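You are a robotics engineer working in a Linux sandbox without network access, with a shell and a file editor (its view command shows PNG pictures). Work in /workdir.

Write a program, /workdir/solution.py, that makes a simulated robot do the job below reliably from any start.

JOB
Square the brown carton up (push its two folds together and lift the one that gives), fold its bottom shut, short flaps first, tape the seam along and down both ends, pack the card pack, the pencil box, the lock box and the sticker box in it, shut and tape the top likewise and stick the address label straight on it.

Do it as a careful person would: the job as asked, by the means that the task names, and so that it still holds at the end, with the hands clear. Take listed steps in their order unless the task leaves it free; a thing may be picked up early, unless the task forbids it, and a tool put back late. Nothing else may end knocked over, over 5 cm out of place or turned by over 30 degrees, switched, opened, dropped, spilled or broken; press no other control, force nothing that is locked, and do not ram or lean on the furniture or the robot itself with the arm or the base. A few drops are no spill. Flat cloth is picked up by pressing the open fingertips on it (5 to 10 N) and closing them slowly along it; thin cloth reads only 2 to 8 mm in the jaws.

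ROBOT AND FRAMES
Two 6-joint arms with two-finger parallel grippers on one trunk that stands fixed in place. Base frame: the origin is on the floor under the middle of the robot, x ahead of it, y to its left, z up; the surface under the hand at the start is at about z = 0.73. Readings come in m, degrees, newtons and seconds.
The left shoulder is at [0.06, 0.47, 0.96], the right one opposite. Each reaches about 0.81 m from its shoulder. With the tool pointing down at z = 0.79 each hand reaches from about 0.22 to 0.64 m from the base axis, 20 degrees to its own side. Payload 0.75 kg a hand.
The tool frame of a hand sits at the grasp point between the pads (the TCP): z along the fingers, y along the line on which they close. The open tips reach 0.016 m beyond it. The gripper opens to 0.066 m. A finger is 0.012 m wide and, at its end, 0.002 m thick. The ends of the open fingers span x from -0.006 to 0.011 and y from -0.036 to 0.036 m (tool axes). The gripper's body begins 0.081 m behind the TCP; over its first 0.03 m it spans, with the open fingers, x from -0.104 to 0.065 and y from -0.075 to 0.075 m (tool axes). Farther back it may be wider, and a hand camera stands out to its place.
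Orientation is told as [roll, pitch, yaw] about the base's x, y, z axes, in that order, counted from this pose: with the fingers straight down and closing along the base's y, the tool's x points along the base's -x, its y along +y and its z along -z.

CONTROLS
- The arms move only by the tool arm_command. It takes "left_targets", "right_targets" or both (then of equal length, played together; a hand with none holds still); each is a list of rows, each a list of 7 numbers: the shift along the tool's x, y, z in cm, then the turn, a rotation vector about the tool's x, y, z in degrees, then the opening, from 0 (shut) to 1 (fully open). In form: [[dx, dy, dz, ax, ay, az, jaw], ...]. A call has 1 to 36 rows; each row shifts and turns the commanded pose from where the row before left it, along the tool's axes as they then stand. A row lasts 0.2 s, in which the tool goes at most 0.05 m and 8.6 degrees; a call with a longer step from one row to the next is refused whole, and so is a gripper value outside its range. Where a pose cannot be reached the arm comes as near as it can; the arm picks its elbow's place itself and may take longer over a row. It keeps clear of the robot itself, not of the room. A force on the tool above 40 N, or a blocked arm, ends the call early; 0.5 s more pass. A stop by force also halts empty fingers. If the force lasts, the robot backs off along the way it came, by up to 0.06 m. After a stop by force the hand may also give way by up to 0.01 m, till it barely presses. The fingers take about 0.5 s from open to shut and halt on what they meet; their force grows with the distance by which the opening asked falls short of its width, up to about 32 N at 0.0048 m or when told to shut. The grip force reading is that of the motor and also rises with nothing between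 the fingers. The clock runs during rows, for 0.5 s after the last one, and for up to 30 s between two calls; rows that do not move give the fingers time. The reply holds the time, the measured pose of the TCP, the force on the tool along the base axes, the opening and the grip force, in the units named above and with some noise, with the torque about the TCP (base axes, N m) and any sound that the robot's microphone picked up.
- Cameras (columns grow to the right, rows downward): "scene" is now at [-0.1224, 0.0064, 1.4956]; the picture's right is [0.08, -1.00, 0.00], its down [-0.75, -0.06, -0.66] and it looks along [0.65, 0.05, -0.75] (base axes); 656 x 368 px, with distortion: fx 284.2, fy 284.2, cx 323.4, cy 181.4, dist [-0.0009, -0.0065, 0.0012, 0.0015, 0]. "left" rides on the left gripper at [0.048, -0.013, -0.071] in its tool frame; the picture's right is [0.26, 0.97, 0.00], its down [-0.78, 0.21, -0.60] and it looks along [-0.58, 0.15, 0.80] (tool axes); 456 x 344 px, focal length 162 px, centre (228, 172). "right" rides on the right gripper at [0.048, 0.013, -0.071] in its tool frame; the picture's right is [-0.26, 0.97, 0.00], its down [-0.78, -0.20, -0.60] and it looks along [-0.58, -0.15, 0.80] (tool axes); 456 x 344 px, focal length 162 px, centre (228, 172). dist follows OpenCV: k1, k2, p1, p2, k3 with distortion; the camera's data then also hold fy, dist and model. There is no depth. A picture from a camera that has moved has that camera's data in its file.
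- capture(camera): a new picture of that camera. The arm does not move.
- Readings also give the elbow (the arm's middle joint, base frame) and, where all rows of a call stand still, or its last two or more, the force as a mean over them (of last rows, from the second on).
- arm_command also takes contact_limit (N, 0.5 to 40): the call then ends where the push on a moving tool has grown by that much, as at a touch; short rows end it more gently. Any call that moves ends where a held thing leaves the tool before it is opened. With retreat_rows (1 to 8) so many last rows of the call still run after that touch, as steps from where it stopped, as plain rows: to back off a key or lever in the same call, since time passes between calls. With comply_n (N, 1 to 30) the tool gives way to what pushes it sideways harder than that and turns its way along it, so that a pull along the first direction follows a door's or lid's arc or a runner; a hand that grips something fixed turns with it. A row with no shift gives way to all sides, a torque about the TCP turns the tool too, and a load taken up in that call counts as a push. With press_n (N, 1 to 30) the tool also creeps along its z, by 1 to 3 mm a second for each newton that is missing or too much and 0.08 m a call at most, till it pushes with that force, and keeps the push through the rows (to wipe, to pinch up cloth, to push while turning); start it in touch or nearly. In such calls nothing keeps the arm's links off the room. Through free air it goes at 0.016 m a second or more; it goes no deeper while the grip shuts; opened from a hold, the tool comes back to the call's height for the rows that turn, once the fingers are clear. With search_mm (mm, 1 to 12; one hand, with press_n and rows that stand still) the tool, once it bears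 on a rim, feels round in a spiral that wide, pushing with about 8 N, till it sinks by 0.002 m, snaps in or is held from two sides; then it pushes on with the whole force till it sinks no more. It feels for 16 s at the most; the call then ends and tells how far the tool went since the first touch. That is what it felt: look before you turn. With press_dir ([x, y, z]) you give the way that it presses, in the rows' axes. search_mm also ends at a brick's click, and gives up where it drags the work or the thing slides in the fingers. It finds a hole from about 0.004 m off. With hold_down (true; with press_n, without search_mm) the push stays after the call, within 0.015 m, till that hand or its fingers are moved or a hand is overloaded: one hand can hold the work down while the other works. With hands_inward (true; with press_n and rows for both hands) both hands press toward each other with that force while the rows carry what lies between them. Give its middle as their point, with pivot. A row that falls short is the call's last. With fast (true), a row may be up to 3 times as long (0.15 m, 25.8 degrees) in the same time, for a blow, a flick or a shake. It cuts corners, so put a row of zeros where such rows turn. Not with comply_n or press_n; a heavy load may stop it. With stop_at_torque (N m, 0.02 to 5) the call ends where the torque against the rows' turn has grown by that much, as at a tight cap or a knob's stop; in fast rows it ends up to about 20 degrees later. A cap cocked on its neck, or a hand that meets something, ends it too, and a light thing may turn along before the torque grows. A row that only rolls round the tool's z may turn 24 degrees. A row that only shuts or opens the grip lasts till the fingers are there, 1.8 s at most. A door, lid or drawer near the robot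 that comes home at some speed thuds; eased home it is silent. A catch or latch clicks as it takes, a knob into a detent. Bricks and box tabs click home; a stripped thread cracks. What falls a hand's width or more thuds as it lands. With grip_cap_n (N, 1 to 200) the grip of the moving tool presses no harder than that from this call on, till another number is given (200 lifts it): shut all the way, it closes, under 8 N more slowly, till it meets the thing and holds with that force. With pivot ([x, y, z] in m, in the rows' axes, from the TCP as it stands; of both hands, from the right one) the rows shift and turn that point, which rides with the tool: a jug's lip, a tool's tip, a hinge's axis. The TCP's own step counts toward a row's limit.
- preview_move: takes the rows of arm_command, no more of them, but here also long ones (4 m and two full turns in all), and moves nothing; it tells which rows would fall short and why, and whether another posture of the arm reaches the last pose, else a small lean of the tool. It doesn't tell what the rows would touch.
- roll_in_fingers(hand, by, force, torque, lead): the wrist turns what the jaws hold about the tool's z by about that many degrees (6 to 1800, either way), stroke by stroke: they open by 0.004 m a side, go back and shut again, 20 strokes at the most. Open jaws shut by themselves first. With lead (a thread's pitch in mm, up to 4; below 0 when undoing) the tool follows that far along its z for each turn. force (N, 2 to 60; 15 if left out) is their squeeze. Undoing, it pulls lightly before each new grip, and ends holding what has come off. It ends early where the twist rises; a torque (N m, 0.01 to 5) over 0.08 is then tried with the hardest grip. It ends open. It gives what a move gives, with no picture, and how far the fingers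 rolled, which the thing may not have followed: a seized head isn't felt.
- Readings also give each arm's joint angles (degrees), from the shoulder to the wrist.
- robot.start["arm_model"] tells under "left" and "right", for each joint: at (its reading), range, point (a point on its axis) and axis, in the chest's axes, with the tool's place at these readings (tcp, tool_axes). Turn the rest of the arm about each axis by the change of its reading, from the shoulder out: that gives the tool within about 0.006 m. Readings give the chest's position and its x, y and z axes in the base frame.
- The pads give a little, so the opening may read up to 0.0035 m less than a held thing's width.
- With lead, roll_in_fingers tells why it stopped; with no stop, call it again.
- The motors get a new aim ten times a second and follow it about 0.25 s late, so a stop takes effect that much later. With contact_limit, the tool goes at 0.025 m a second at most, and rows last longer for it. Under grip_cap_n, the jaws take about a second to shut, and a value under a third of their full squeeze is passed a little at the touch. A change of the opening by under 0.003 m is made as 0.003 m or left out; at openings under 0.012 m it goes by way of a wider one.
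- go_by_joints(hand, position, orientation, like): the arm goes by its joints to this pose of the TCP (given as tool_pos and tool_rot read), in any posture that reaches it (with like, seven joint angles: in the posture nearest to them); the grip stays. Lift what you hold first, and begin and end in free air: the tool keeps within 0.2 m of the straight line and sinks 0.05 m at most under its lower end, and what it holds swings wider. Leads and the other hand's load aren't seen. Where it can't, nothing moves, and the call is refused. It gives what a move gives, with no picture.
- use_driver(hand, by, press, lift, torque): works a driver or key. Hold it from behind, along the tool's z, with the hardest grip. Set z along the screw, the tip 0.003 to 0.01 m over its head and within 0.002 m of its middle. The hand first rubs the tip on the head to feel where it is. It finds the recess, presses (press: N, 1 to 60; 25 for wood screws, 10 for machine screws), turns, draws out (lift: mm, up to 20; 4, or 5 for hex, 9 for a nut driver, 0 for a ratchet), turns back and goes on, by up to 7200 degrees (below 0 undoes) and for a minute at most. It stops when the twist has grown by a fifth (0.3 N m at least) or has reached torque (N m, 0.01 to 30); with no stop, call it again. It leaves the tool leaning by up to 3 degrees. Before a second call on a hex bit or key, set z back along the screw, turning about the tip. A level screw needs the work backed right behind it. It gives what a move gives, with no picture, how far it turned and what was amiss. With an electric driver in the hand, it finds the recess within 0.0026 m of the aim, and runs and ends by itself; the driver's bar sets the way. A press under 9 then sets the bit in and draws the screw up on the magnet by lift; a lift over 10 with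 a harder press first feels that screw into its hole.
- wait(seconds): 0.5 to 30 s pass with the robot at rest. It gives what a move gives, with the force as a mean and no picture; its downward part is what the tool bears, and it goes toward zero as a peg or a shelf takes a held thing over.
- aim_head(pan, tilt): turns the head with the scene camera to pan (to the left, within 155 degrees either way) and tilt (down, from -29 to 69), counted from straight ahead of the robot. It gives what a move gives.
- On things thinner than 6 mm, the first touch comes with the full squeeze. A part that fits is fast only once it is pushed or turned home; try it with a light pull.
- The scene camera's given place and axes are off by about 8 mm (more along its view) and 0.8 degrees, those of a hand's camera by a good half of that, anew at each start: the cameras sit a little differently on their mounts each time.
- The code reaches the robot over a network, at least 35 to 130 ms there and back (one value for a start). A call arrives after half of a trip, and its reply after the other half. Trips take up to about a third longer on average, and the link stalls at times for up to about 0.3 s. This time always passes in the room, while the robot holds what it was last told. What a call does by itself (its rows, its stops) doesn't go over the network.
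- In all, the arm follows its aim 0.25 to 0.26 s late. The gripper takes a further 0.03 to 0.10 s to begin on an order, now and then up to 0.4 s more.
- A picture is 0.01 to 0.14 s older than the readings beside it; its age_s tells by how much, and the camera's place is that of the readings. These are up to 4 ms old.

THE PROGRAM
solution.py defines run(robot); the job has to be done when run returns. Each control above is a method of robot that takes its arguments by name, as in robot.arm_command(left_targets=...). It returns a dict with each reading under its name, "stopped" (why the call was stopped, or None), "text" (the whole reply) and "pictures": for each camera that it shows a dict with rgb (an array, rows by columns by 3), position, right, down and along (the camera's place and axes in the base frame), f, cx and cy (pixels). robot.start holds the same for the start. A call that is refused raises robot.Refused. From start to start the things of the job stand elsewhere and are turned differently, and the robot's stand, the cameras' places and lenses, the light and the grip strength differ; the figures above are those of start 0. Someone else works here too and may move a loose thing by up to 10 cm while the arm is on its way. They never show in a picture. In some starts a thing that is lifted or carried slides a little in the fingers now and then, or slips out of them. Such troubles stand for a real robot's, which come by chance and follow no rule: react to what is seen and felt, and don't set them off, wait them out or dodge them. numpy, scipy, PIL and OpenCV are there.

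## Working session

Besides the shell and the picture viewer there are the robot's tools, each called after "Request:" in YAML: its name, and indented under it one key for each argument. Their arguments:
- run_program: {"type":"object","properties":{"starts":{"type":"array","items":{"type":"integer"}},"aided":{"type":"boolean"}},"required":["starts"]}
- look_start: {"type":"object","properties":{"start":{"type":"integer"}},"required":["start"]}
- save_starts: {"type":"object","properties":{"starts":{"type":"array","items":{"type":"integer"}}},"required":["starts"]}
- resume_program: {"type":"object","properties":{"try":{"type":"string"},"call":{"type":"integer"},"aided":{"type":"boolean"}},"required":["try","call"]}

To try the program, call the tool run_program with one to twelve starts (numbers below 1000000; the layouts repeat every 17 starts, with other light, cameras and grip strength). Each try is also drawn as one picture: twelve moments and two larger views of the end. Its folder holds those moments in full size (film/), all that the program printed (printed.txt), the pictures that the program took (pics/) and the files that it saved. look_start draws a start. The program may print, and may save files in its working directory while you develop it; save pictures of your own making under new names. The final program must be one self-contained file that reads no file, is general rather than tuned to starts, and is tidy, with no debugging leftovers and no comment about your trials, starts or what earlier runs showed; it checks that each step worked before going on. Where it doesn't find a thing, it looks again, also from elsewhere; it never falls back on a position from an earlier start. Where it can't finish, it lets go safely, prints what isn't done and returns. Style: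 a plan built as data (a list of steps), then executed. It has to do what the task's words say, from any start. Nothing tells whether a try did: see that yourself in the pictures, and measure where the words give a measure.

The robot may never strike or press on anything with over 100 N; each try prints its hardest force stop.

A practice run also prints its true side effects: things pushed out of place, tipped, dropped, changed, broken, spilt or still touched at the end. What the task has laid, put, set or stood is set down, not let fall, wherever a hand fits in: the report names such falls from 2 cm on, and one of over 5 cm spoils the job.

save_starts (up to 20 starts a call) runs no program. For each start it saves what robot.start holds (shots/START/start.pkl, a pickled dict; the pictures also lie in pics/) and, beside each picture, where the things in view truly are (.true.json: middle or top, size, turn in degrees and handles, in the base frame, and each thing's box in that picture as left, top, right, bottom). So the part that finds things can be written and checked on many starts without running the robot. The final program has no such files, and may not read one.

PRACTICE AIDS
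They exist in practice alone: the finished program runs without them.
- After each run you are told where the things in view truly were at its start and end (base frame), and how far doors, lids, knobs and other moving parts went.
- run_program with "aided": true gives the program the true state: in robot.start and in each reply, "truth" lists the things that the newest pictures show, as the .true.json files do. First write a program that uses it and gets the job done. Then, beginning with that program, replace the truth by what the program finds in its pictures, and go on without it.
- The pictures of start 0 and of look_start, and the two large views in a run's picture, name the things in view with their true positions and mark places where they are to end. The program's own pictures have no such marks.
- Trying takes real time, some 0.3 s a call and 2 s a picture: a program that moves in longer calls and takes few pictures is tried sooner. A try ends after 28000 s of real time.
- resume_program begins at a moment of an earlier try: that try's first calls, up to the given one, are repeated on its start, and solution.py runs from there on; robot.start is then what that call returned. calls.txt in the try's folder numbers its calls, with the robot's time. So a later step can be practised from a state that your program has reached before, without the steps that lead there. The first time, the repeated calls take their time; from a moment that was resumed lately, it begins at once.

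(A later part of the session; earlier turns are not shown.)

```bash
cd /workdir && cat src/10_geometry.py src/45_carton.py src/60_holds.py; cat dev/wrap.py dev/b2.py sh.sh lg.sh go.sh rs.sh
```

```text
"""Erects a flat carton, tapes its bottom, packs four boxes in it, tapes its top and labels it.

Lengths are in metres and angles in degrees. A place or pose is a 4 x 4 matrix in the base frame.
"""
import itertools
from collections import namedtuple
from contextlib import suppress
from functools import cached_property, partial

import cv2
import numpy as np
from scipy.ndimage import gaussian_filter1d, maximum_filter1d
from scipy.spatial.distance import cdist
from scipy.spatial.transform import Rotation

TABLE = 0.73
X, Y, Z = np.eye(3)
DOWN = np.diag([-1.0, 1.0, -1.0])


class Trouble(Exception):
    """A step did not work; the text says what was seen or felt."""


class Slipped(Trouble):
    """A hand has lost what it carried."""


# ---------------------------------------------------------------- geometry

def Rx(angle):
    c, s = np.cos(np.radians(angle)), np.sin(np.radians(angle))
    return np.array([[1, 0, 0], [0, c, -s], [0, s, c]])


def Ry(angle):
    c, s = np.cos(np.radians(angle)), np.sin(np.radians(angle))
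    return np.array([[c, 0, s], [0, 1, 0], [-s, 0, c]])


def Rz(angle):
    c, s = np.cos(np.radians(angle)), np.sin(np.radians(angle))
    return np.array([[c, -s, 0], [s, c, 0], [0, 0, 1]])


def T(point=(0, 0, 0), turn=np.eye(3)):
    place = np.eye(4)
    place[:3, :3], place[:3, 3] = turn, point
    return place


def inv(place):
    return T(-place[:3, :3].T @ place[:3, 3], place[:3, :3].T)


def app(place, points):
    return np.asarray(points, float) @ place[:3, :3].T + place[:3, 3]


def unit(vector):
    return np.asarray(vector, float) / np.linalg.norm(vector)


def wrap(angle, period=360.0):
    return (np.asarray(angle) + period / 2) % period - period / 2


def rotv(turn):
    return Rotation.from_matrix(turn).as_rotvec(degrees=True)


def rotm(vector):
    return Rotation.from_rotvec(vector, degrees=True).as_matrix()


def pointing(along, closing):
    """The tool's axes when its fingers point along one way and close along the other."""
    z = unit(along)
    x = unit(np.cross(closing, z))
    return np.array([x, np.cross(z, x), z]).T


def tip(point, turn, on_tool=(0, 0, 0.016)):
    """The pose that puts the fingertips, or another point of the tool, at this point."""
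    return T(np.asarray(point, float) - turn @ on_tool, turn)


def shifted(place, by):
    return T(place[:3, 3] + by, place[:3, :3])


def raised(place, by):
    return shifted(place, by * Z)


def backed(pose, by):
    return pose @ T(-by * Z)


def nudged(place, values):
    return T(place[:3, 3] + values[:3], rotm(values[3:6]) @ place[:3, :3])


def mix(a, b, share):
    turn = rotm(rotv(a[:3, :3].T @ b[:3, :3]) * share)
    return T(a[:3, 3] + (b[:3, 3] - a[:3, 3]) * share, a[:3, :3] @ turn)


def apart(a, b):
    """Distance and angle between two places."""
    cosine = ((a[:3, :3] * b[:3, :3]).sum() - 1) / 2
    return np.array([np.linalg.norm(a[:3, 3] - b[:3, 3]), np.degrees(np.arccos(np.clip(cosine, -1, 1)))])


def on_table(spot):
    return T([spot[0], spot[1], TABLE], Rz(spot[2]))


def spot_of(place):
    return np.array([place[0, 3], place[1, 3], np.degrees(np.arctan2(place[1, 0], place[0, 0]))])


def shares(count):
    return np.arange(1, count + 1) / count


def sweep(start, end, step):
    """Values from one step after start up to end."""
    return start + (end - start) * shares(max(1, int(np.ceil(abs(end - start) / step))))


def box_distance(points, place, size):
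    """Distance of points from a box that stands on the origin of its place; below 0 inside."""
    beyond = np.abs(app(inv(place), points) - [0, 0, size[2] / 2]) - np.divide(size, 2)
    return np.linalg.norm(beyond.clip(0), axis=-1) + beyond.max(-1).clip(max=0)


def box_points(place, size, spacing=0.03):
    """Points on the sides and top of such a box."""
    grid = np.array(list(itertools.product(*(np.linspace(-1, 1, 2 + int(s / spacing)) for s in size))))
    return app(place, (grid[np.abs(grid).max(1) == 1] + Z) * np.divide(size, 2))


# ---------------------------------------------------------------- the opened carton

# Its place is the middle of its four walls: y along the seam toward the near end, x toward the left long wall.
HALF_WIDE, HALF_LONG, FLAP = 0.075, 0.105, 0.076
SHORT_HINGE, LONG_HINGE, LID, BOARD = 0.042, 0.046, 0.049, 0.004
ON_FLAPS, ON_BOTTOM = LONG_HINGE + FLAP, LID
Carton = namedtuple("Carton", "spot skew flaps height lying", defaults=(False,))
OPEN, SHUT = (0.0,) * 4, (90.0,) * 4  # the upper flaps: left, near, right, far; inward counts up


def place_of(carton):
    if carton.lying:
        skew = np.radians(carton.skew)
        return on_table(carton.spot) @ T([0, HALF_WIDE * np.sin(skew), BOARD + HALF_WIDE * np.cos(skew)], Ry(-90))
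    return raised(on_table(carton.spot), carton.height)


def panels_of(carton):
    """Walls and flaps as parallelograms, each beginning with its hinge."""
    across, along = HALF_WIDE * Rz(carton.skew)[:, 0] + BOARD / 2 * X, (HALF_LONG + BOARD / 2) * Y
    corners = np.array([across - along, across + along, along - across, -across - along])
    panels = []
    for k, angle in enumerate(np.radians(carton.flaps)):
        start, end, hinge = corners[k], corners[(k + 1) % 4], (LONG_HINGE, SHORT_HINGE)[k % 2] * Z
        run = unit(end - start)
        panels.append([start - hinge, end - hinge, end + hinge, start + hinge])
        swings = [(hinge, np.cos(angle) * Z + np.sin(angle) * np.cross(Z, run))] if k % 2 == 0 or min(carton.flaps[::2]) < 75 else []
        for level, way in swings + ([(-hinge, -Z)] if carton.height == ON_FLAPS else []):
            a, b = start + level + BOARD * run * (k % 2), end + level - BOARD * run * (k % 2)
            panels.append([a, b, b + FLAP * way, a + FLAP * way])
    return app(place_of(carton), panels)


def carton_shape(carton):
    panels = panels_of(carton)
    return outline(panels), panels


def carton_fit(views, carton, shift=0.01, skew=1.0, flaps=3.0):
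    """How well the carton fits the views near this state, and the state that fits best; the numbers tell how sure this one is."""
    state = lambda values: carton._replace(spot=values[:3], skew=values[3], flaps=tuple(values[4:]))
    fit = Fit(views, lambda values: carton_shape(state(values)), [*carton.spot, carton.skew, *carton.flaps],
              [shift, shift, shift * 400, skew, *np.broadcast_to(flaps, 4)])
    smooth = views[0].smooth_share(panels_of(state(fit.values)))
    return fit.score * (fit.seen >= 20) * min(1, smooth / 0.22), state(fit.values)


def carton_box(carton):
    place = on_table(carton.spot)
    points = app(inv(place), panels_of(carton).reshape(-1, 3))
    low, high = points.min(0), points.max(0)
    return place @ T((low + high) / 2 * [1, 1, 0]), (*(high - low + BOARD)[:2], high[2] + BOARD)


# ---------------------------------------------------------------- where the hands go on the carton

END = {"left": 1.0, "right": -1.0}
DIAGONAL, AJAR = 36.0, 0.12
TIP_CORNER = (-0.006, 0, 0.016)
ROLLER, ROLLER_RADIUS = np.array([0.136, -0.051, 0]), 0.0135
GUN_HANGING = T([-0.05, -0.018, -0.002], Ry(-41) @ DOWN @ Rz(180))


def fold_touch(flat, hand, y, z, lean):
    """Both fingertips against one fold of the flat carton, their heels on the table or, at a lean where they would dig in, over it."""
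    heel = 0.016 * np.sin(np.radians(lean)) + (0.003 if hand == "right" else np.interp(lean, (20, 27), (0, 0.005)))
    return flat @ tip([0, y, max(z, heel)], Rz(-90 * END[hand]) @ Ry(-lean) @ DOWN, TIP_CORNER)


def opening(flat, angle, roll, leans, force):
    """Both hands pushing on the folds while the carton opens to this angle, rolled over its right lower crease."""
    crease = np.array([-HALF_LONG, BOARD])
    left = crease + (2 * HALF_LONG + BOARD) * Rz(roll)[:2, 0] - [0, 0.002 - roll * 0.0003]
    right = crease + (2 * HALF_WIDE + BOARD) * Rz(180 - angle + roll)[:2, 0] - [0, 0.006 - roll * 0.0003]
    push = flat[:3, :3] @ [0, *unit(left - right) * force]
    pushes = -push * [1, 1, 0] - 0.15 * force * Z, push
    return {hand: (fold_touch(flat, hand, *point, lean), push) for hand, point, lean, push in zip(SIDE, (left, right), leans, pushes)}


def roof_pinch(skew, pitch=30):
    """The right hand on the upper bottom flap of the lying carton, in the carton's place; the flap bends with the pitch."""
    hinge = (HALF_WIDE + BOARD / 2) * Rz(skew)[:, 0] + [0, -0.005, LONG_HINGE]
    return T(hinge, Ry(pitch)) @ T((FLAP - 0.012) * Z, Ry(90) @ Rz(25) @ pointing(X, -Z))


def flap_pinch(place, flap, angle, skew=0.0, slack=0.0, firm=0.0):
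    """The outer fingertip on a flap, whose end clears the inner finger by the slack; in a firm pinch the fingers lie along it.

    Gives the pose, the way that the finger pushes, and the jaws' opening.
    """
    along, reach, tilt, leans = {0: (-0.086, 0.05, -12 - 18 * firm, (25, 6, 22, 40, 40)),
                                 2: (-0.012 - 0.06 * firm, 0.056, 0, (25, 6, 20, 28, 28))}.get(flap, (0, 0.054, 0, (30, 6, 24, 43, 48)))
    lean = np.interp(angle, (-40, 0, 45, 90, 115), leans) * (1 - firm) - angle * firm
    across = np.radians(min(abs(angle + lean), 90))
    gap = BOARD * np.cos(across) + (FLAP - reach) * np.sin(across) + slack
    hinge = place @ T(turn=Rz(90 * flap - 90)) @ T([along, (HALF_WIDE, HALF_LONG)[flap % 2], (LONG_HINGE, SHORT_HINGE)[flap % 2]], Rz(skew))
    pose = hinge @ tip(Rx(angle) @ [0, BOARD, reach], Rx(-lean) @ Ry(tilt) @ DOWN, (0, gap / 2, 0.016))
    return pose @ T(turn=Rz(180 * (flap > 0))), -hinge[:3, :3] @ Rx(angle) @ Y, gap / WIDE_OPEN


def toggle(place, x, y, z, lean=33, away=0):
    """The right hand's open fingers over both short flaps, leaning over the right wall."""
    return place @ tip([x, y, SHORT_HINGE + z], Rx(away) @ Ry(-lean) @ DOWN)


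def straddling(place):
    """The right hand's open fingers, one on each long flap."""
    return place @ tip([0, -0.012, LID], Rz(-90) @ DOWN)


def holding(place, x, y, z=0.0, lean=72):
    """The left hand's lower finger on the shut flaps: either steep, on its tip, or flat, on its back. In between, its tip digs in."""
    return place @ tip([x, y, LID + z + 0.004 * (lean > 60)], Rz(-90) @ Rx(-lean) @ Ry(-12) @ DOWN, (0, AJAR * WIDE_OPEN / 2, 0.016))


def item_grip(turn, pitch, along=0.0, height=0.005):
    """The fingers on the long sides of a box, in the box's place."""
    return T(turn=Rz(turn)) @ tip([along, 0, height + 0.006 * abs(np.sin(np.radians(pitch)))], Ry(pitch) @ DOWN)


def stack_place(place, end, height):
    """The place of a box in the carton, in the half toward this end."""
    return place @ T([0, end * 0.0505, 2 * BOARD - ON_BOTTOM + height], Rz(-90 * end))


def spreading(place, hand, angle):
    """Shut fingers inside a long flap, pushing it outward to this angle; the left hand has the right flap."""
    side = place @ T(turn=Rz(90 + 90 * END[hand]))
    return side @ tip([HALF_WIDE, 0, LONG_HINGE] + Ry(-angle) @ [-0.004, 0, 0.058], Rx(12 - 12 * END[hand]) @ Ry(12) @ DOWN)


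def gun_grip(roll):
    """The right hand on the gun's handle, so aslant that the handle's tail soon rests against the hand."""
    return T([-0.05, -0.017, -0.002], Rx(roll) @ Ry(-36) @ DOWN @ Rz(180))


def gun_at(place, y, z, raise_by, x=0.0):
    """The gun's place with its roller's middle there and its handle raised toward the near end."""
    turn = np.array([-Y, Z, -X]).T @ Rz(-raise_by)
    return place @ T(np.array([x, y, z]) - turn @ ROLLER, turn)


def corner_grip(line, hand, roll, pitch, off=0.0):
    """Open fingers round an upright edge of the carton; the line's x runs through two such edges."""
    end = END[hand]
    turn = pointing(-end * X, end * Y)
    turn = turn if turn[2, 0] > 0 else turn @ Rz(180)
    return line @ T(turn=Rx(-roll)) @ T([end * 0.102, 0, 0], Rz(DIAGONAL - 45)) @ tip([end * off, 0, 0], Ry(-end * pitch) @ turn)




# ======================= dev only
import pickle, time, base64, sys, traceback
np.set_printoptions(precision=3, suppress=True, linewidth=190)
class Log:
    def __init__(s, robot):
        s.robot = robot; s.Refused = robot.Refused; s.start = robot.start; s.t0 = time.time(); s.n = 0; s.truth = {}; s.fresh = {}
        s.items = [('start', {}, s.strip(robot.start))]; s.marks = {}
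    def strip(s, r):
        if 'truth' in r: s.fresh = {t['name']: t for t in r['truth']}; s.truth.update(s.fresh)
        r = dict(r); r['pictures'] = {c: {k: v for k, v in p.items() if k != 'rgb'} for c, p in r.get('pictures', {}).items()}
        return r
    def __getattr__(s, n):
        def f(**k):
            r = getattr(s.robot, n)(**k); s.n += 1; s.items.append((n, k, s.strip(r)))
            if r.get('stopped'): print('   STOP', r['stopped'][:110])
            for key in r:
                if 'out of reach' in key: print('   SHORT', key[:12], str(r[key])[:150])
            return r
        return f
f0 = lambda v: ','.join(f'{x:.0f}' for x in v)
_play = Hands.play
def play(s, paths, jaws=None, **o):
    n = len(s.heard); ok = _play(s, paths, jaws, **o); fr = sys._getframe(1)
    while fr.f_code.co_name in ('move', 'grip', 'settle', 'travel', 'rest', '<lambda>', '<dictcomp>'): last = fr.f_code.co_name; fr = fr.f_back
    print(f"#{LOG.n} {s.reading['t']:.0f}s {fr.f_code.co_name}:{sys._getframe(1).f_code.co_name}", *(f"{h[0]} {f0(s.at(h)[:3,3]*1000)} e {f0((s.at(h)-s.aim[h])[:3,3]*1000)} F {f0(s.reading[h+'_ft_force'])} g {s.gap(h)*1000:.1f} |" for h in paths), s.heard[n:].strip())
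    if sys._getframe(1).f_code.co_name in PROBE: probe()
    LOG.items.append(('joints', {}, {h: (sys._getframe(1).f_code.co_name, joints_for(h, s.sent[h])[0], joints_for(h, s.read(h))[0], joints_for(h, s.aim[h])[0] - s.offsets[h], s.heading[h].copy(), s.trim[h].copy()) for h in paths} | {'pictures': {}}))
    return ok
Hands.play = play
def mark(job, step=None):
    h = job.hands; r = h.robot; h.robot = None
    f = io.BytesIO(); Pick(f).dump((job, step, LOG.n, LOG.truth)); LOG.marks[LOG.n] = f.getvalue(); h.robot = r
import io
class Pick(pickle.Pickler):
    def persistent_id(s, o): return o.__name__ if isinstance(o, type) and globals().get(o.__name__) is o else None
class Unpick(pickle.Unpickler):
    def persistent_load(s, n): return globals()[n]
JOB = [None]
def true_gun(job):
    from scipy.optimize import least_squares
    g = LOG.fresh['red tape gun']; d = np.subtract(g['handles'][0], g['centre']); guess = (job.hands.at('right') @ inv(job.gun_hold))[:3, :3]
    def res(v):
        R = rotm(v) @ guess
        return np.r_[(R @ [-.0937, -.017, 0] - d) * 1000, wrap(np.degrees(np.arctan2(R[1, 0], R[0, 0])) - g['yaw']) * np.hypot(R[0, 0], R[1, 0]) * 2, (np.degrees(np.arccos(R[2, 2])) - g['tilt']) * 2, v * .05]
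    return T(g['centre'], rotm(least_squares(res, np.zeros(3)).x) @ guess)
LASTP = [None]
def true_place(job):
    own = place_of(job.carton); F = LOG.fresh; g = lambda n: np.array(F['brown carton ' + n]['centre'])
    side = 'top' if job.carton.height == ON_BOTTOM else 'bottom'; a, b = f'front {side} flap', f'back {side} flap'
    if all('brown carton ' + n in F and F['brown carton ' + n]['now'] > 80 for n in (a, b)):
        d = g(a) - g(b); LASTP[0] = T([*(g(a) + g(b))[:2] / 2, own[2, 3]], Rz(job.carton.spot[2] + wrap(np.degrees(np.arctan2(d[1], d[0])) - job.carton.spot[2], 180)))
    if 'brown carton inside' in F:
        c = F['brown carton inside']; LASTP[0] = T([*c['top'][:2], own[2, 3]], Rz(job.carton.spot[2] + wrap(c['yaw'] + 90 - job.carton.spot[2], 180)))
    return own if LASTP[0] is None else LASTP[0]
def gun_state(job):
    G = true_gun(job); H = inv(G) @ job.hands.at('right'); L = inv(true_place(job)) @ G
    return f"|roller {f0(app(L, ROLLER) * 1000)} t {np.degrees(np.arctan2(-L[2, 0], -L[1, 0])):.0f} gz {f0(np.degrees(L[1:3, 2]))} H {f0(H[:3, 3] * 1000)} {f0(rotv(H[:3, :3] @ Rz(180) @ DOWN))} M {job.hands.moment('right') @ place_of(job.carton)[:3, 0]:.2f}"
def state(tag=''):
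    o = []
    for n, t in LOG.fresh.items():
        if 'now' in t:
            if 'flap' in n and abs(t['now']) < 1.5 or ('back wall' in n or 'right wall' in n) and 'brown carton left wall' in LOG.fresh: continue
            o.append(''.join(w[0] for w in n.split()[2:]).upper() + f"={t['now']:.0f}")
    g = lambda n: np.array(LOG.fresh['brown carton ' + n]['centre'])
    for a, b, turn in (('left wall', 'right wall', -90), ('left top flap', 'right top flap', -90), ('left bottom flap', 'right bottom flap', -90)):
        if all('brown carton ' + n in LOG.fresh for n in (a, b)):
            d = g(a) - g(b); o.append(f"at {f0((g(a)+g(b))*500)} yaw {wrap(np.degrees(np.arctan2(d[1],d[0]))+turn-45,180)+45:.0f}"); break
    if JOB[0] and JOB[0].hands.load['right'].weight > 2 and 'red tape gun' in LOG.fresh: o.append(gun_state(JOB[0]))
    print('   TRUE', tag, ' '.join(sorted(o)))
PROBE = set(); STOP = None; INIT = None
def probe(tag=''):
    LOG.capture(camera='scene'); state(tag)
_move = Hands.move
def move(s, *a, **k):
    _move(s, *a, **k)
    if sys._getframe(1).f_code.co_name in PROBE: probe()
Hands.move = move
class Halt(Exception): pass
def traced(k, step):
    def action(job):
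        mark(job, k); JOB[0] = job
        if STOP and step.name.startswith(STOP): raise Halt()
        print(f'== {LOG.n} [{k}] {step.name}'); step.action(job)
        if k == 1: print('   chosen', {n: v.round(3).tolist() for n, v in job.chosen.items()})
        if job.carton: probe(); c = job.carton; print('   OWN at', f0(np.array(c.spot) * [1000, 1000, 1]), 'skew', round(c.skew), 'flaps', f0(c.flaps))
    return step._replace(action=action)
PLAN = [traced(k, step) for k, step in enumerate(PLAN)]
_run = run
def resumed(robot):
    job, step, LOG.n, LOG.truth = Unpick(io.BytesIO(base64.b64decode(INIT))).load(); job.hands.robot = robot; JOB[0] = job; job.hands.__dict__.setdefault("adrift", set()); job.__dict__.setdefault("maybe", []); job.__dict__.setdefault("held_shut", False)
    if 'body' in globals(): body(job)
    else: carry_out(job, step)
def run(robot):
    global LOG
    LOG = Log(robot); out = sys.stdout; sys.stdout = open('log.txt', 'w', buffering=1)
    try: (resumed if INIT else _run)(LOG)
    except Halt: pass
    except Exception: traceback.print_exc(file=sys.stdout)
    finally:
        pickle.dump(LOG.items, open('log.pkl', 'wb')); pickle.dump(LOG.marks, open('marks.pkl', 'wb')); print('real', round(time.time() - LOG.t0)); sys.stdout.close(); sys.stdout = out
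def once(*names):
    """dev: no second try of these steps"""
    def guard(step):
        def action(job):
            try: step.action(job)
            except Trouble as t: print('Trouble', t); probe(); raise Halt()
        return step._replace(action=action)
    PLAN[:] = [guard(s) if any(s.name.startswith(n) for n in names) else s for s in PLAN]

_recover = recover
def recover(job):
    probe('at trouble'); _recover(job); probe('recovered')
    if job.carton: c = job.carton; print('   OWN at', f0(np.array(c.spot) * [1000, 1000, 1]), 'skew', round(c.skew), 'flaps', f0(c.flaps), c.height, c.lying)
_press=Roller.press
def press(s,station,force,aside=0.0):
    out=sys.stdout; sys.stdout=io.StringIO(); n=len(s.hands.heard)
    try: _press(s,station,force,aside)
    finally: txt=sys.stdout.getvalue(); sys.stdout=out
    tr=''; heard=s.hands.heard[n:].strip()
    if TRUTH==True or TRUTH=='rip' and (heard or s.force()>HARDEST_ROLLING-1):
        LOG.capture(camera='scene')
        if 'red tape gun' in LOG.fresh: tr=gun_state(JOB[0]).split(' H')[0]+' c '+f0(spot_of(true_place(JOB[0]))*[1000,1000,1])
    print(f"#{LOG.n} {'FTN'[int(s.face.normal[1])+1]}{station*1000:.0f} ask {force:.1f} f {s.force():.1f} g {s.hands.gap('right')*1000:.1f} est {f0(s.middle()*1000)} {tr} {heard}", *[l for l in txt.split('\n') if 'STOP' in l or 'SHORT' in l])
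Roller.press=press; TRUTH='rip'
#!/bin/bash
# sh.sh RUNGLOB FROM [TO] : compact log between two steps
for d in /workdir/runs/$1; do echo "--- $(basename $d)"; sed -n "/^== .*$2/,/^== .*${3:-NEVER}/p" $d/log.txt | sed -E 's/^(#[0-9]+) [0-9]+s [a-z_]+:/\1 /' | tr '\n' '~' | sed 's/~   TRUE//g' | tr '~' '\n' | cut -c1-${4:-175}; done
#!/bin/bash
# lg.sh RUNGLOB [grep pattern]
for d in /workdir/runs/$1; do echo "--- $(basename $d)"; grep -E "${2:-.}" $d/log.txt | cut -c1-${3:-170}; done
#!/bin/bash
cd /workdir; echo "$1" > /tmp/opt.py; ./mk.sh /tmp/opt.py
#!/bin/bash
# rs.sh RUNGLOB CALL [python lines] : build solution.py with the job of that call (between marks: next mark's job, commanded poses replayed)
cd /workdir; echo "$3" > /tmp/opt.py; ./mk.sh /tmp/opt.py
python3 - <<PY
import pickle,base64,glob,io,sys
d=glob.glob('runs/$1')[0]; M=pickle.load(open(d+'/marks.pkl','rb')); n=$2; print(d)
if n in M: m=M[n]
else:
    import solution as S, numpy as np
    a=max(k for k in M if k<n); b=min([k for k in M if k>n] or [a])
    j0,step,_,truth=S.Unpick(io.BytesIO(M[a])).load(); job=S.Unpick(io.BytesIO(M[b])).load()[0]; h=job.hands
    h.sent=dict(j0.hands.sent); h.jaw=dict(j0.hands.jaw)
    L=[i for i in pickle.load(open(d+'/log.pkl','rb')) if i[0] not in('joints','start')]; first=min(M)
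    for name,k,r in L[a-first:n-first]:
        if 'left_tool_pos' in r: h.reading=r
        for hd in S.SIDE:
            for row in k.get(hd+'_targets',[]): h.sent[hd]=h.sent[hd]@S.T(np.array(row[:3])/100,S.rotm(row[3:6])); h.jaw[hd]=row[6]
            if r.get('stopped') and hd+'_targets' in k: h.sent[hd]=h.read(hd)
    h.aim={hd:h.true(hd,h.sent[hd]) for hd in S.SIDE}
    for hd in S.SIDE:
        e=S.apart(h.aim[hd],h.at(hd))[0]
        if e<.025: h.aim[hd]=h.at(hd)
    f=io.BytesIO(); S.Pick(f).dump((job,step,n,truth)); m=f.getvalue()
open('solution.py','a').write('\nINIT=%r\n'%base64.b64encode(m).decode())
PY
```

```bash
cd /workdir && cat src/76_tape.py src/77_turn.py
```

```text
# ---------------------------------------------------------------- taping

GUN_WEIGHT, GUN_MIDDLE = 4.0, np.array([0.03, -0.01, 0])
ROLLING_FORCE, HARDEST_ROLLING, END_WALL = 5.8, 8.5, HALF_LONG + BOARD
Face = namedtuple("Face", "normal level along raises")  # raises: the handle's angle at places along the face
FAR_WALL = Face(-Y, END_WALL, Z, ((0, 0.04), (81, 77)))
TOP = Face(Z, LID, Y, ((-0.1, 0.03, 0.1), (56, 52, 40)))
NEAR_WALL = Face(Y, END_WALL, Z, ((-0.01, 0.04), (36, 31)))
SEAM, TAIL = np.linspace(-0.099, 0.099, 12), LID - np.array([0.013, 0.035, 0.056])


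def hold_gun(job, hold):
    job.gun_hold = hold
    job.hands.load["right"] = Load(GUN_WEIGHT, app(inv(hold), GUN_MIDDLE), app(inv(hold), GUN_POINTS))


def lying_grip(hands, spot):
    """The grip on the lying gun that keeps the wrist farthest from its stops."""
    grips = {roll: raised(on_table(spot), GUN_HEIGHT) @ gun_grip(roll) for roll in (0, 3, -3, 6, -6)}
    spare = lambda grip: min(8, *(hands.spare("right", raised(grip, up)) for up in (0, 0.04, 0.08)))
    return grips[max(grips, key=lambda roll: spare(grips[roll]) - 0.3 * abs(roll))]


def take_gun(job):
    hands = job.hands
    if hands.load["right"].weight:
        return
    for _ in range(4):
        spot = job.spots["gun"] if "gun" in job.spots else job.look_for("gun", "right")
        hands.travel({"right": raised(lying_grip(hands, spot), 0.075)}, {"right": 1})
        if np.linalg.norm((job.look_for("gun", "right") - spot)[:2]) > 0.015:
            continue
        grip = lying_grip(hands, job.spots["gun"])
        hands.move({"right": raised(grip, 0.045)}, step=0.02)
        hands.settle("right")
        hands.move({"right": grip}, step=0.012)
        hands.grip({"right": 0})
        if abs(hands.gap("right") - HANDLE[1][1]) < 0.003:
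            hold_gun(job, GUN_HANGING)
            job.gun_home = job.spots["gun"] if job.gun_home is None else job.gun_home
            with suppress(Slipped):
                hands.move({"right": raised(grip, 0.08)}, step=0.012)
                return job.note("gun", None)
        hands.grip({"right": 1})
        hands.move({"right": raised(grip, 0.075)}, step=0.02)
    raise Trouble("the tape gun would not be gripped")


def put_gun_back(job):
    hands = job.hands
    take_gun(job)
    grip = lying_grip(hands, job.gun_home)
    hands.travel({"right": raised(grip, 0.1)})
    hands.settle("right", within=0.003)
    hands.move({"right": raised(grip, 0.012)}, step=0.012)
    hands.load["right"] = NO_LOAD
    hands.move({"right": pressing("right", grip, -2 * Z)}, step=0.005)
    hands.grip({"right": 1})
    hands.move({"right": raised(grip, 0.075)}, step=0.02)
    job.note("gun", job.gun_home)
    job.look_for("gun", "right")


def see_gun_in_hand(job):
    hands = job.hands
    views = [hands.view(name) for name in ("right", "scene")]
    hold = lambda values: nudged(job.gun_hold, values)
    fit = Fit(views, lambda values: roll_shape(hands.at("right") @ inv(hold(values))), np.zeros(6), [0.005, 0.001, 0.005, 1, 8, 1])
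    if fit.score < 0.35:
        raise Trouble("the tape gun does not sit in the hand as it should")
    hold_gun(job, hold(fit.values))


class Roller:
    """Rolls the gun over the carton with a steady force, which the wrist's moment tells."""

    def __init__(self, job):
        self.hands, self.place, self.seat = job.hands, place_of(job.carton), job.gun_hold
        self.gap, self.face, self.steer = job.hands.gap("right"), FAR_WALL, np.zeros(3)

    def moment(self):
        arm = self.hands.at("right")[:3, :3] @ self.hands.load["right"].middle
        return (self.hands.moment("right") - np.cross(arm, -GUN_WEIGHT * Z)) @ self.place[:3, 0]

    def hold(self):
        """Under load the handle turns between the fingers, and prises them apart."""
        turn = np.interp(self.hands.gap("right") - self.gap, (0, 0.0012, 0.0035, 0.006), (0, 7, 13.5, 19))
        return T(self.seat[:3, 3], rotm(Ry(-24) @ Z * turn * (1 if self.face is NEAR_WALL else -1)) @ self.seat[:3, :3])

    def middle(self):
        return app(inv(self.place) @ self.hands.at("right") @ inv(self.hold()), ROLLER)

    def force(self):
        return self.moment() / np.cross(self.middle() - app(inv(self.place), self.hands.at("right")[:3, 3]), self.face.normal)[0]

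    def off(self):
        return self.middle() @ self.face.normal - self.face.level - ROLLER_RADIUS

    def pose(self, face, station, off, more=0.0):
        """The hand's pose with the roller this far off a face and the handle raised so much more than usual."""
        x, y, z = (face.level + ROLLER_RADIUS + off) * face.normal + station * face.along + self.steer
        return gun_at(self.place, y, z, np.interp(station, *face.raises) + more, x) @ self.hold()

    def press(self, station, force, aside=0.0):
        face = self.face
        push, roller = -force * self.place[:3, :3] @ face.normal, app(inv(self.hold()), ROLLER)
        pose = self.pose(face, station, np.clip(self.off(), -0.014, 0.02))
        self.hands.move({"right": pressing("right", pose, push, roller)}, step=0.008, turn=4)
        miss = (station * face.along + aside * X - self.middle()) * (1 - np.abs(face.normal))
        self.steer = np.clip(self.steer + 0.4 * miss, -0.01, 0.01)

    def roll(self, face, stations, aside=0.0):
        """Presses on at each station until tape is heard to come off the roll; tells where it was."""
        self.face, self.steer, asked, laid = face, self.steer * X, 4.0, []
        for station in stations:
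            since = len(self.hands.heard)
            for _ in range(8):
                self.press(station, asked, aside)
                felt, ripped = self.force(), "rip" in self.hands.heard[since:]
                asked = np.clip(asked + np.clip(0.6 * ((ROLLING_FORCE if ripped else HARDEST_ROLLING) - felt), -2, 1), 3, 11)
                if self.off() < -0.016:
                    raise Trouble("the carton has given way under the roller")
                if ripped or felt > HARDEST_ROLLING - 1:
                    break
            laid.append(ripped)
        self.steer = self.steer * X
        return laid


def brace(job, x, y, face):
    """The left hand holds the carton down, and against the roller's push on this face."""
    place = place_of(job.carton)
    job.hands.move({"left": pressing("left", holding(place, x, y), 2.5 * place[:3, :3] @ face.normal - 16 * Z)}, step=0.01)


def tape(job):
    hands = job.hands
    hands.travel({"right": raised(Roller(job).pose(FAR_WALL, TAIL[1], 0.025), 0.08)})
    see_gun_in_hand(job)
    roller = Roller(job)
    hands.move({"right": [raised(roller.pose(FAR_WALL, TAIL[1], 0.025), 0.08), roller.pose(FAR_WALL, TAIL[1], 0.012)]}, step=0.02)
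    hands.settle("right", within=0.003)
    brace(job, -0.018, 0.04, FAR_WALL)
    roller.roll(FAR_WALL, TAIL[[1, 2, 1, 0]])
    hands.move({"right": [roller.pose(FAR_WALL, TAIL[0], 0.012), roller.pose(FAR_WALL, LID + 0.022, 0.01), roller.pose(TOP, SEAM[0], 0.008)]}, step=0.01, turn=4)
    brace(job, -0.018, 0.04, TOP)
    roller.roll(TOP, SEAM[:5])
    hold_down(job, 0.052, 0.06)
    roller.roll(TOP, SEAM[5:])
    hands.move({"right": [roller.pose(TOP, END_WALL, 0.005), roller.pose(NEAR_WALL, LID + 0.016, 0.008), roller.pose(NEAR_WALL, TAIL[0], 0.01)]}, step=0.01, turn=4)
    hold_down(job, 0.0, 0.04)
    brace(job, 0.0, 0.04, NEAR_WALL)
    roller.roll(NEAR_WALL, TAIL)
    hands.move({"right": [roller.pose(NEAR_WALL, TAIL[1], 0.025, 10), roller.pose(NEAR_WALL, LID + 0.08, 0.03, 25)]}, step=0.012)
    job.held_shut, job.maybe = False, []
    hands.move({"left": holding(place_of(job.carton), 0.01, 0.04, 0.06)})
    hands.rest("left")


def bare_spots(views, place, face, stations):
    """How many places along a face are seen, and in no picture with the tape's colour."""
    middles = face.level * face.normal + np.outer(stations, face.along)
    points = app(place, middles[:, None] + np.outer((-0.046, -0.012, 0.012, 0.046), X))
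    seen, taped = np.zeros((2, len(stations)), bool)
    for view in views:
        if unit(app(inv(place), view.place[:3, 3]) - middles.mean(0)) @ face.normal > 0.25:
            pixels = view.pixels(points)
            shown = view.sample(view.free, pixels).min(1) > 0.9
            redder = view.sample(view.tones, pixels)[..., 1] @ [-0.5, 0.5, 0.5, -0.5]
            seen, taped = seen | shown, taped | shown & (redder > 0.06)
            print("   red", view.name, face.normal, np.where(shown, redder, np.nan).round(2))
    return (seen & ~taped).sum()


def check_tape(job):
    hands, place = job.hands, place_of(job.carton)
    hands.look_at("right", app(place, [0, -END_WALL, TAIL[1]]), -place[:3, 1])
    views = [hands.view(name) for name in ("scene", *SIDE)]
    if not job.fit_carton(views, flaps=0.5):
        raise Trouble("the carton is not where it was")
    tail = LID - np.array([0.012, 0.03, 0.048])
    bare = [bare_spots(views, place_of(job.carton), *strip) for strip in ((FAR_WALL, tail), (TOP, 0.96 * SEAM), (NEAR_WALL, tail))]
    hands.rest("right")
    if any(bare):
        raise Trouble(f"the strip has bare places (far end, seam, near end: {bare})")


# ---------------------------------------------------------------- turning the carton over and packing it

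SQUEEZE, MID_AIR = 12.0, T([0.385, -0.04, TABLE + 0.204], Rz(100))


def turn_over(job):
    """Both hands clamp the carton by two opposite upright edges and roll it over between them."""
    hands = job.hands
    if job.carton.height == ON_BOTTOM:
        return
    job.maybe = [job.carton, Carton(job.chosen["packing"], 0.0, OPEN, ON_BOTTOM)]
    hands.rest()
    if not job.see_carton(*SIDE, shift=0.015, flaps=0.5):
        raise Trouble("the carton is not where it was")
    start, end = diagonal(job.carton.spot, ON_FLAPS - FLIP_HEIGHT), diagonal(job.chosen["packing"], ON_BOTTOM + FLIP_HEIGHT, True)

    def clamp(states, force=SQUEEZE, **pace):
        hands.move({hand: [pressing(hand, corner_grip(line, hand, *state), -END[hand] * force * line[:3, 0]) for line, *state in states]
                    for hand in SIDE}, **pace)
        if force and np.linalg.norm(hands.tips("left") - hands.tips("right")) < 0.175:
            raise Trouble("the carton is not between the hands")

    hands.travel({hand: hands.hovering(hand, corner_grip(start, hand, 0, FLIP_PITCH, 0.045), 0.02) for hand in SIDE}, {hand: 1 for hand in SIDE})
    clamp([(start, 0, FLIP_PITCH, 0.04)], 0, step=0.012)
    hands.settle(*SIDE, within=0.003)
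    clamp([(start, 0, FLIP_PITCH, 0.005)], 0, step=0.01)
    clamp([(start, 0, FLIP_PITCH)], step=0.008)
    leg = lambda low, share: T([*mix(low, MID_AIR, share ** 2)[:2, 3], mix(low, MID_AIR, share)[2, 3]], mix(low, MID_AIR, share ** 2)[:3, :3])
    clamp([(leg(start, share), 0, FLIP_PITCH * (1 - share)) for share in shares(7)], step=0.015, turn=5)
    clamp([(MID_AIR, roll, 0) for roll in sweep(0, 180, 6)], turn=6.5)
    clamp([(leg(end, 1 - share), 180, -FLIP_PITCH * share) for share in shares(9)[:-1]], step=0.015, turn=5)
    clamp([(raised(end, -0.005), 180, -FLIP_PITCH)], step=0.005)
    clamp([(end, 180, -FLIP_PITCH, 0.02), (raised(end, 0.015), 180, -FLIP_PITCH, 0.045)], 0, step=0.01)
    job.note_carton(job.maybe[1])
    hands.rest()
    if not job.see_carton(*SIDE, shift=0.015, flaps=6):
        raise Trouble("the carton does not stand on its bottom")
    job.maybe = []


def spread_flaps(job):
    """Bends the long flaps outward, so that the hand fits in between them."""
    hands, place = job.hands, place_of(job.carton)
    hands.travel({hand: raised(spreading(place, hand, 14), 0.045) for hand in SIDE}, {hand: 0 for hand in SIDE})
    hands.move({hand: spreading(place, hand, 14) for hand in SIDE}, step=0.015)
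    outward = lambda hand, angle: place[:3, :3] @ Rz(90 + 90 * END[hand]) @ Ry(-angle) @ X
    hands.move({hand: [pressing(hand, spreading(place, hand, angle), 6 * outward(hand, angle)) for angle in sweep(0, -58, 6)] for hand in SIDE}, step=0.008)
    hands.move({hand: [spreading(place, hand, -12), raised(spreading(place, hand, -12), 0.05)] for hand in SIDE}, step=0.015)
    job.note_carton(flaps=(SPREAD, job.carton.flaps[1], SPREAD, job.carton.flaps[3]))
    hands.rest()
    if not job.see_carton(*SIDE, flaps=(10, 3, 10, 3)) or max(job.carton.flaps[::2]) > -15:
        raise Trouble("the long flaps have not stayed open")


def pack(job, name):
    """Stacks a box in one half of the carton."""
    hands, (end, under) = job.hands, STACKS[name]

    def choose():
        grip = packing_grip(job, name, job.spots[name])
        if grip is None:
            raise Trouble(f"the {name} lies where the hand cannot take it for packing")
        return "left", grip

    if packing_grip(job, name, job.look_for(name, "left")) is None:
        park(job, name)
    _, grip = take(job, name, choose)
    grip = T(turn=Rz(180 - spot_of(grip)[2])) @ grip
    inside = lambda: stack_place(place_of(job.carton), end, ITEMS[under].size[2] if under else 0) @ grip
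    above = lambda: raised(inside(), TABLE + 0.195 - inside()[2, 3])
    hands.travel({"left": above()})
    still_holding(job, "left", name)
    job.see_carton("right", shift=0.004, flaps=2)
    hands.move({"left": above()})
    hands.settle("left")
    hands.move({"left": raised(inside(), 0.015)}, step=0.015)
    set_down(job, "left", name, inside())
    hands.move({"left": above()}, step=0.02)
    job.packed[name] = inside() @ inv(grip)
```

```bash
cd /workdir && ./sh.sh '106_start2' "bottom's long" NEVER 200 | head -48; ./sh.sh '106_start7' "bottom's long" NEVER 200 | head -30
```

```text
--- 106_start2
== 118 [7] fold the bottom's long flaps
#119 move l 348,-74,883 e -1,-3,-0 F 3,-6,2 g 0.0 | r 437,-98,1004 e -2,2,-4 F 6,6,1 g 35.7 | 
#120 grip r 437,-99,1003 e -2,1,-5 F 4,3,-1 g 66.0 | 
#121 move r 422,-92,883 e 3,-1,3 F 2,-0,5 g 66.0 | 
#122 move l 312,-44,980 e -1,-1,-10 F 3,-7,-1 g 0.0 | 
#123 travel l 361,13,1006 e -1,-1,-6 F -4,8,-3 g 46.6 | 
#124 move l 374,2,955 e -2,-1,-6 F -0,-2,1 g 46.6 | 
#125 grip l 376,3,954 e -0,0,-8 F -2,2,2 g 2.7 | 
#126 swing_flaps l 352,-26,942 e 2,3,-5 F -4,13,0 g 2.7 |   BBF=39 LBF=107 LW=87 RBF=117 at 389,-113,851 yaw 50
#128 grip r 419,-91,877 e -0,0,-2 F 1,1,2 g 19.4 | 
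#129 move r 426,-153,1025 e 1,1,-4 F 0,1,-3 g 19.4 | 
#130 travel r 408,-218,1022 e 0,0,-3 F 6,4,1 g 46.6 | 
#131 move r 406,-218,969 e -1,0,-1 F 1,0,2 g 46.6 | 
#132 grip r 407,-220,967 e -0,-1,-3 F 1,-1,4 g 2.7 | 
#133 swing_flaps r 393,-236,963 e 3,1,9 F 3,3,8 g 2.4 |   BBF=38 FBF=-11 LBF=83 LW=88 RBF=88 at 393,-116,854 yaw 51
#135 swing_flaps l 346,-34,934 e 5,-3,15 F 0,5,10 g 2.4 |   BBF=49 FBF=-13 FTF=6 LBF=86 LW=89 RBF=88 at 391,-117,851 yaw 51
#137 swing_flaps l 353,-33,947 e 13,5,18 F 3,3,15 g 39.8 |   BBF=41 BTF=-2 FBF=-9 LBF=83 LW=87 RBF=88 at 388,-122,851 yaw 51
#139 swing_flaps l 352,-37,950 e 9,0,43 F -2,12,37 g 39.8 |   BBF=29 BTF=-12 FBF=-2 LBF=80 LW=87 RBF=88 at 380,-134,849 yaw 51
   STOP stopped in row 2 (left hand): the force on the tool passed its limit at 46 N (the readings are from after the 
#141 move l 357,-33,951 e 0,0,0 F -1,4,2 g 43.2 | 
Trouble in the step 'fold the bottom's long flaps': a move was stopped by a force at trouble BBF=27 BTF=-2 FBF=-6 LBF=79 LW=87 RBF=88 at 383,-131,850 yaw 52
#143 move l 358,-35,959 e 1,-2,9 F 2,2,7 g 29.2 | r 388,-251,963 e -1,-6,2 F 4,3,-1 g 26.2 | 
#144 move l 362,-12,1002 e -5,-3,-7 F -1,-0,-3 g 26.5 | r 383,-262,1025 e -0,-5,3 F -1,0,-3 g 26.2 | 
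#145 travel l 349,358,993 e 2,-2,-0 F 5,-2,1 g 26.5 | 
#147 travel r 346,-365,1000 e -1,-5,7 F 4,1,2 g 26.2 |  recovered BBF=17 FTF=6 LBF=74 LW=88 RBF=88 at 382,-134,851 yaw 52
   OWN at 381,-134,53 skew -2 flaps 16,72,6,24 0.122 False
== 151 [6] fold the bottom's short flaps
#152 travel l 318,-90,984 e -2,-0,2 F -0,-3,2 g 66.0 | r 454,-193,1020 e -1,-3,3 F -8,-4,-4 g 66.0 | 
#153 move l 335,-103,937 e -1,-0,4 F -4,10,0 g 66.0 | r 446,-187,963 e -1,-4,0 F 6,3,2 g 66.0 | 
#154 grip l 338,-105,937 e 2,-2,4 F 0,-1,1 g 0.3 | r 445,-188,960 e -2,-4,-3 F 3,1,-1 g 0.0 | 
#155 grip l 338,-104,936 e 2,-1,3 F -2,6,0 g 66.0 | r 444,-188,960 e -3,-4,-2 F 2,1,-1 g 66.0 | 
#156 move l 315,-85,971 e 1,-1,-3 F 4,-9,-1 g 66.0 | r 456,-194,1014 e -1,-2,3 F -8,-5,-3 g 66.0 | 
Trouble in the step 'fold the bottom's short flaps': a flap is not between the fingers at trouble BBF=19 FTF=6 LBF=75 LW=88 RBF=88 at 381,-134,851 yaw 52
#158 move l 315,-84,971 e 0,1,-0 F -0,2,1 g 66.0 | r 455,-197,1016 e -1,-2,2 F -7,-3,-3 g 66.0 | 
#159 move l 297,-69,1019 e 0,0,-4 F 0,-1,-3 g 66.0 | r 464,-206,1077 e 0,-3,2 F -10,-5,-5 g 66.0 | 
#160 travel l 349,360,995 e 2,-0,2 F 5,-1,1 g 66.0 | 
#161 travel r 350,-366,1001 e 3,-6,7 F 4,1,1 g 66.0 |  recovered BBF=19 FTF=6 LBF=75 LW=88 RBF=88 at 380,-134,899 yaw 53
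   OWN at 381,-133,52 skew -2 flaps 19,65,34,7 0.122 False
== 165 [6] fold the bottom's short flaps
#166 travel l 321,-88,990 e 1,-0,0 F 2,-1,2 g 66.0 | r 463,-202,1022 e -1,-4,3 F -8,-4,-3 g 66.0 | 
#167 move l 333,-98,938 e -1,2,-2 F -4,9,-1 g 66.0 | r 459,-200,962 e -1,-6,-2 F 6,3,2 g 66.0 | 
#168 grip l 335,-100,938 e 0,-0,-2 F 1,-1,1 g 0.0 | r 457,-200,962 e -3,-6,-3 F -1,-2,-1 g 0.7 | 
#169 grip l 335,-100,938 e 0,-0,-1 F -0,-0,1 g 66.0 | r 458,-200,962 e -2,-6,-3 F 3,1,-0 g 66.0 | 
#170 move l 313,-84,977 e -1,-1,-5 F 3,-10,-0 g 66.0 | r 466,-204,1016 e 0,-5,2 F -8,-5,-3 g 66.0 | 
Trouble in the step 'fold the bottom's short flaps': a flap is not between the fingers at trouble BBF=19 FTF=6 LBF=75 LW=88 RBF=88 at 380,-133,771 yaw 52
#172 move l 313,-81,973 e -0,2,-4 F -2,4,-0 g 66.0 | r 468,-210,1019 e 1,-6,3 F -2,-2,-1 g 66.0 | 
#173 move l 296,-69,1021 e -0,-1,-5 F 0,1,-4 g 66.0 | r 471,-217,1079 e -1,-4,1 F -9,-4,-5 g 66.0 | 
--- 106_start7
== 125 [7] fold the bottom's long flaps
#126 move l 317,-77,886 e 2,-1,2 F 4,-8,0 g 0.0 | r 407,-94,1007 e -1,2,-0 F 6,5,0 g 37.4 | 
#127 grip r 407,-95,1007 e -0,2,-0 F 2,2,2 g 65.9 | 
#128 move r 391,-89,886 e 4,0,5 F 1,0,4 g 65.9 | 
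#129 move l 277,-51,985 e 0,-1,-5 F 2,-8,-2 g 0.0 | 
#130 travel l 323,13,1013 e -1,-0,1 F -2,6,-2 g 45.8 | 
#131 move l 337,3,962 e -1,-0,0 F 1,-2,2 g 45.8 | 
#132 grip l 336,2,961 e -1,-0,-1 F -1,1,1 g 2.5 | 
#133 swing_flaps l 310,-33,948 e -2,0,1 F -1,8,1 g 2.7 |   BBF=37 FBF=-2 LBF=104 LW=87 RBF=112 at 357,-111,851 yaw 55
#135 grip r 387,-89,881 e 0,0,0 F 1,1,2 g 19.6 | 
#136 move r 400,-151,1027 e 1,1,-3 F -0,0,-4 g 19.6 | 
#137 travel r 385,-222,1025 e 1,-1,-0 F 2,1,2 g 46.6 | 
#138 move r 385,-220,971 e 1,0,1 F 1,0,3 g 46.6 | 
#139 grip r 385,-220,970 e 1,0,-0 F 4,1,5 g 2.2 | 
#140 swing_flaps r 376,-236,966 e 5,2,11 F 5,4,9 g 2.2 |   BBF=38 FBF=-13 LBF=83 LW=88 RBF=88 at 360,-111,853 yaw 55
#142 swing_flaps l 306,-41,939 e 2,-5,19 F 0,3,10 g 2.4 |   BBF=48 FBF=-14 LBF=85 LW=88 RBF=88 at 359,-112,851 yaw 55
#144 swing_flaps l 317,-38,946 e 12,5,17 F 2,4,12 g 41.4 |   BBF=42 BTF=-4 FBF=-10 FTF=8 LBF=83 LW=87 RBF=89 at 356,-119,851 yaw 56
#146 swing_flaps l 314,-43,949 e 8,-1,41 F -4,13,29 g 41.4 |   BBF=29 BTF=-16 FBF=-2 LBF=80 LW=87 RBF=89 at 348,-134,848 yaw 57
   STOP stopped in row 4 (left hand): the force on the tool passed its limit at 44 N (the readings are from after the 
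#148 move l 318,-41,948 e 0,0,0 F -0,6,7 g 48.2 | 
Trouble in the step 'fold the bottom's long flaps': a move was stopped by a force at trouble BBF=25 BTF=-5 FBF=-6 LBF=78 LW=87 RBF=88 at 351,-132,850 yaw 58
#150 move l 319,-42,960 e 2,-1,12 F -1,4,6 g 28.8 | r 377,-258,967 e 2,-9,2 F 1,1,-4 g 26.5 | 
#151 move l 323,-17,1007 e -3,-2,-2 F 0,-1,-3 g 26.2 | r 376,-273,1034 e 4,-9,7 F -1,-0,-4 g 26.5 | 
#152 travel l 344,360,995 e -3,-1,2 F 4,-2,0 g 26.2 | 
#154 travel r 350,-369,1003 e 3,-8,10 F 5,3,1 g 26.5 |  recovered BBF=15 FTF=7 LBF=71 LW=88 RBF=88 at 351,-136,851 yaw 59
   OWN at 355,-133,58 skew -1 flaps 18,64,-3,44 0.122 False
== 158 [6] fold the bottom's short flaps
#159 travel l 292,-95,993 e 2,-1,2 F 1,-2,2 g 65.9 | r 428,-182,1013 e 4,-7,6 F -6,-4,-2 g 65.9 | 
#160 move l 306,-104,940 e 0,0,-1 F 0,-1,3 g 65.9 | r 417,-176,956 e 5,-9,1 F 7,4,0 g 65.9 | 
```

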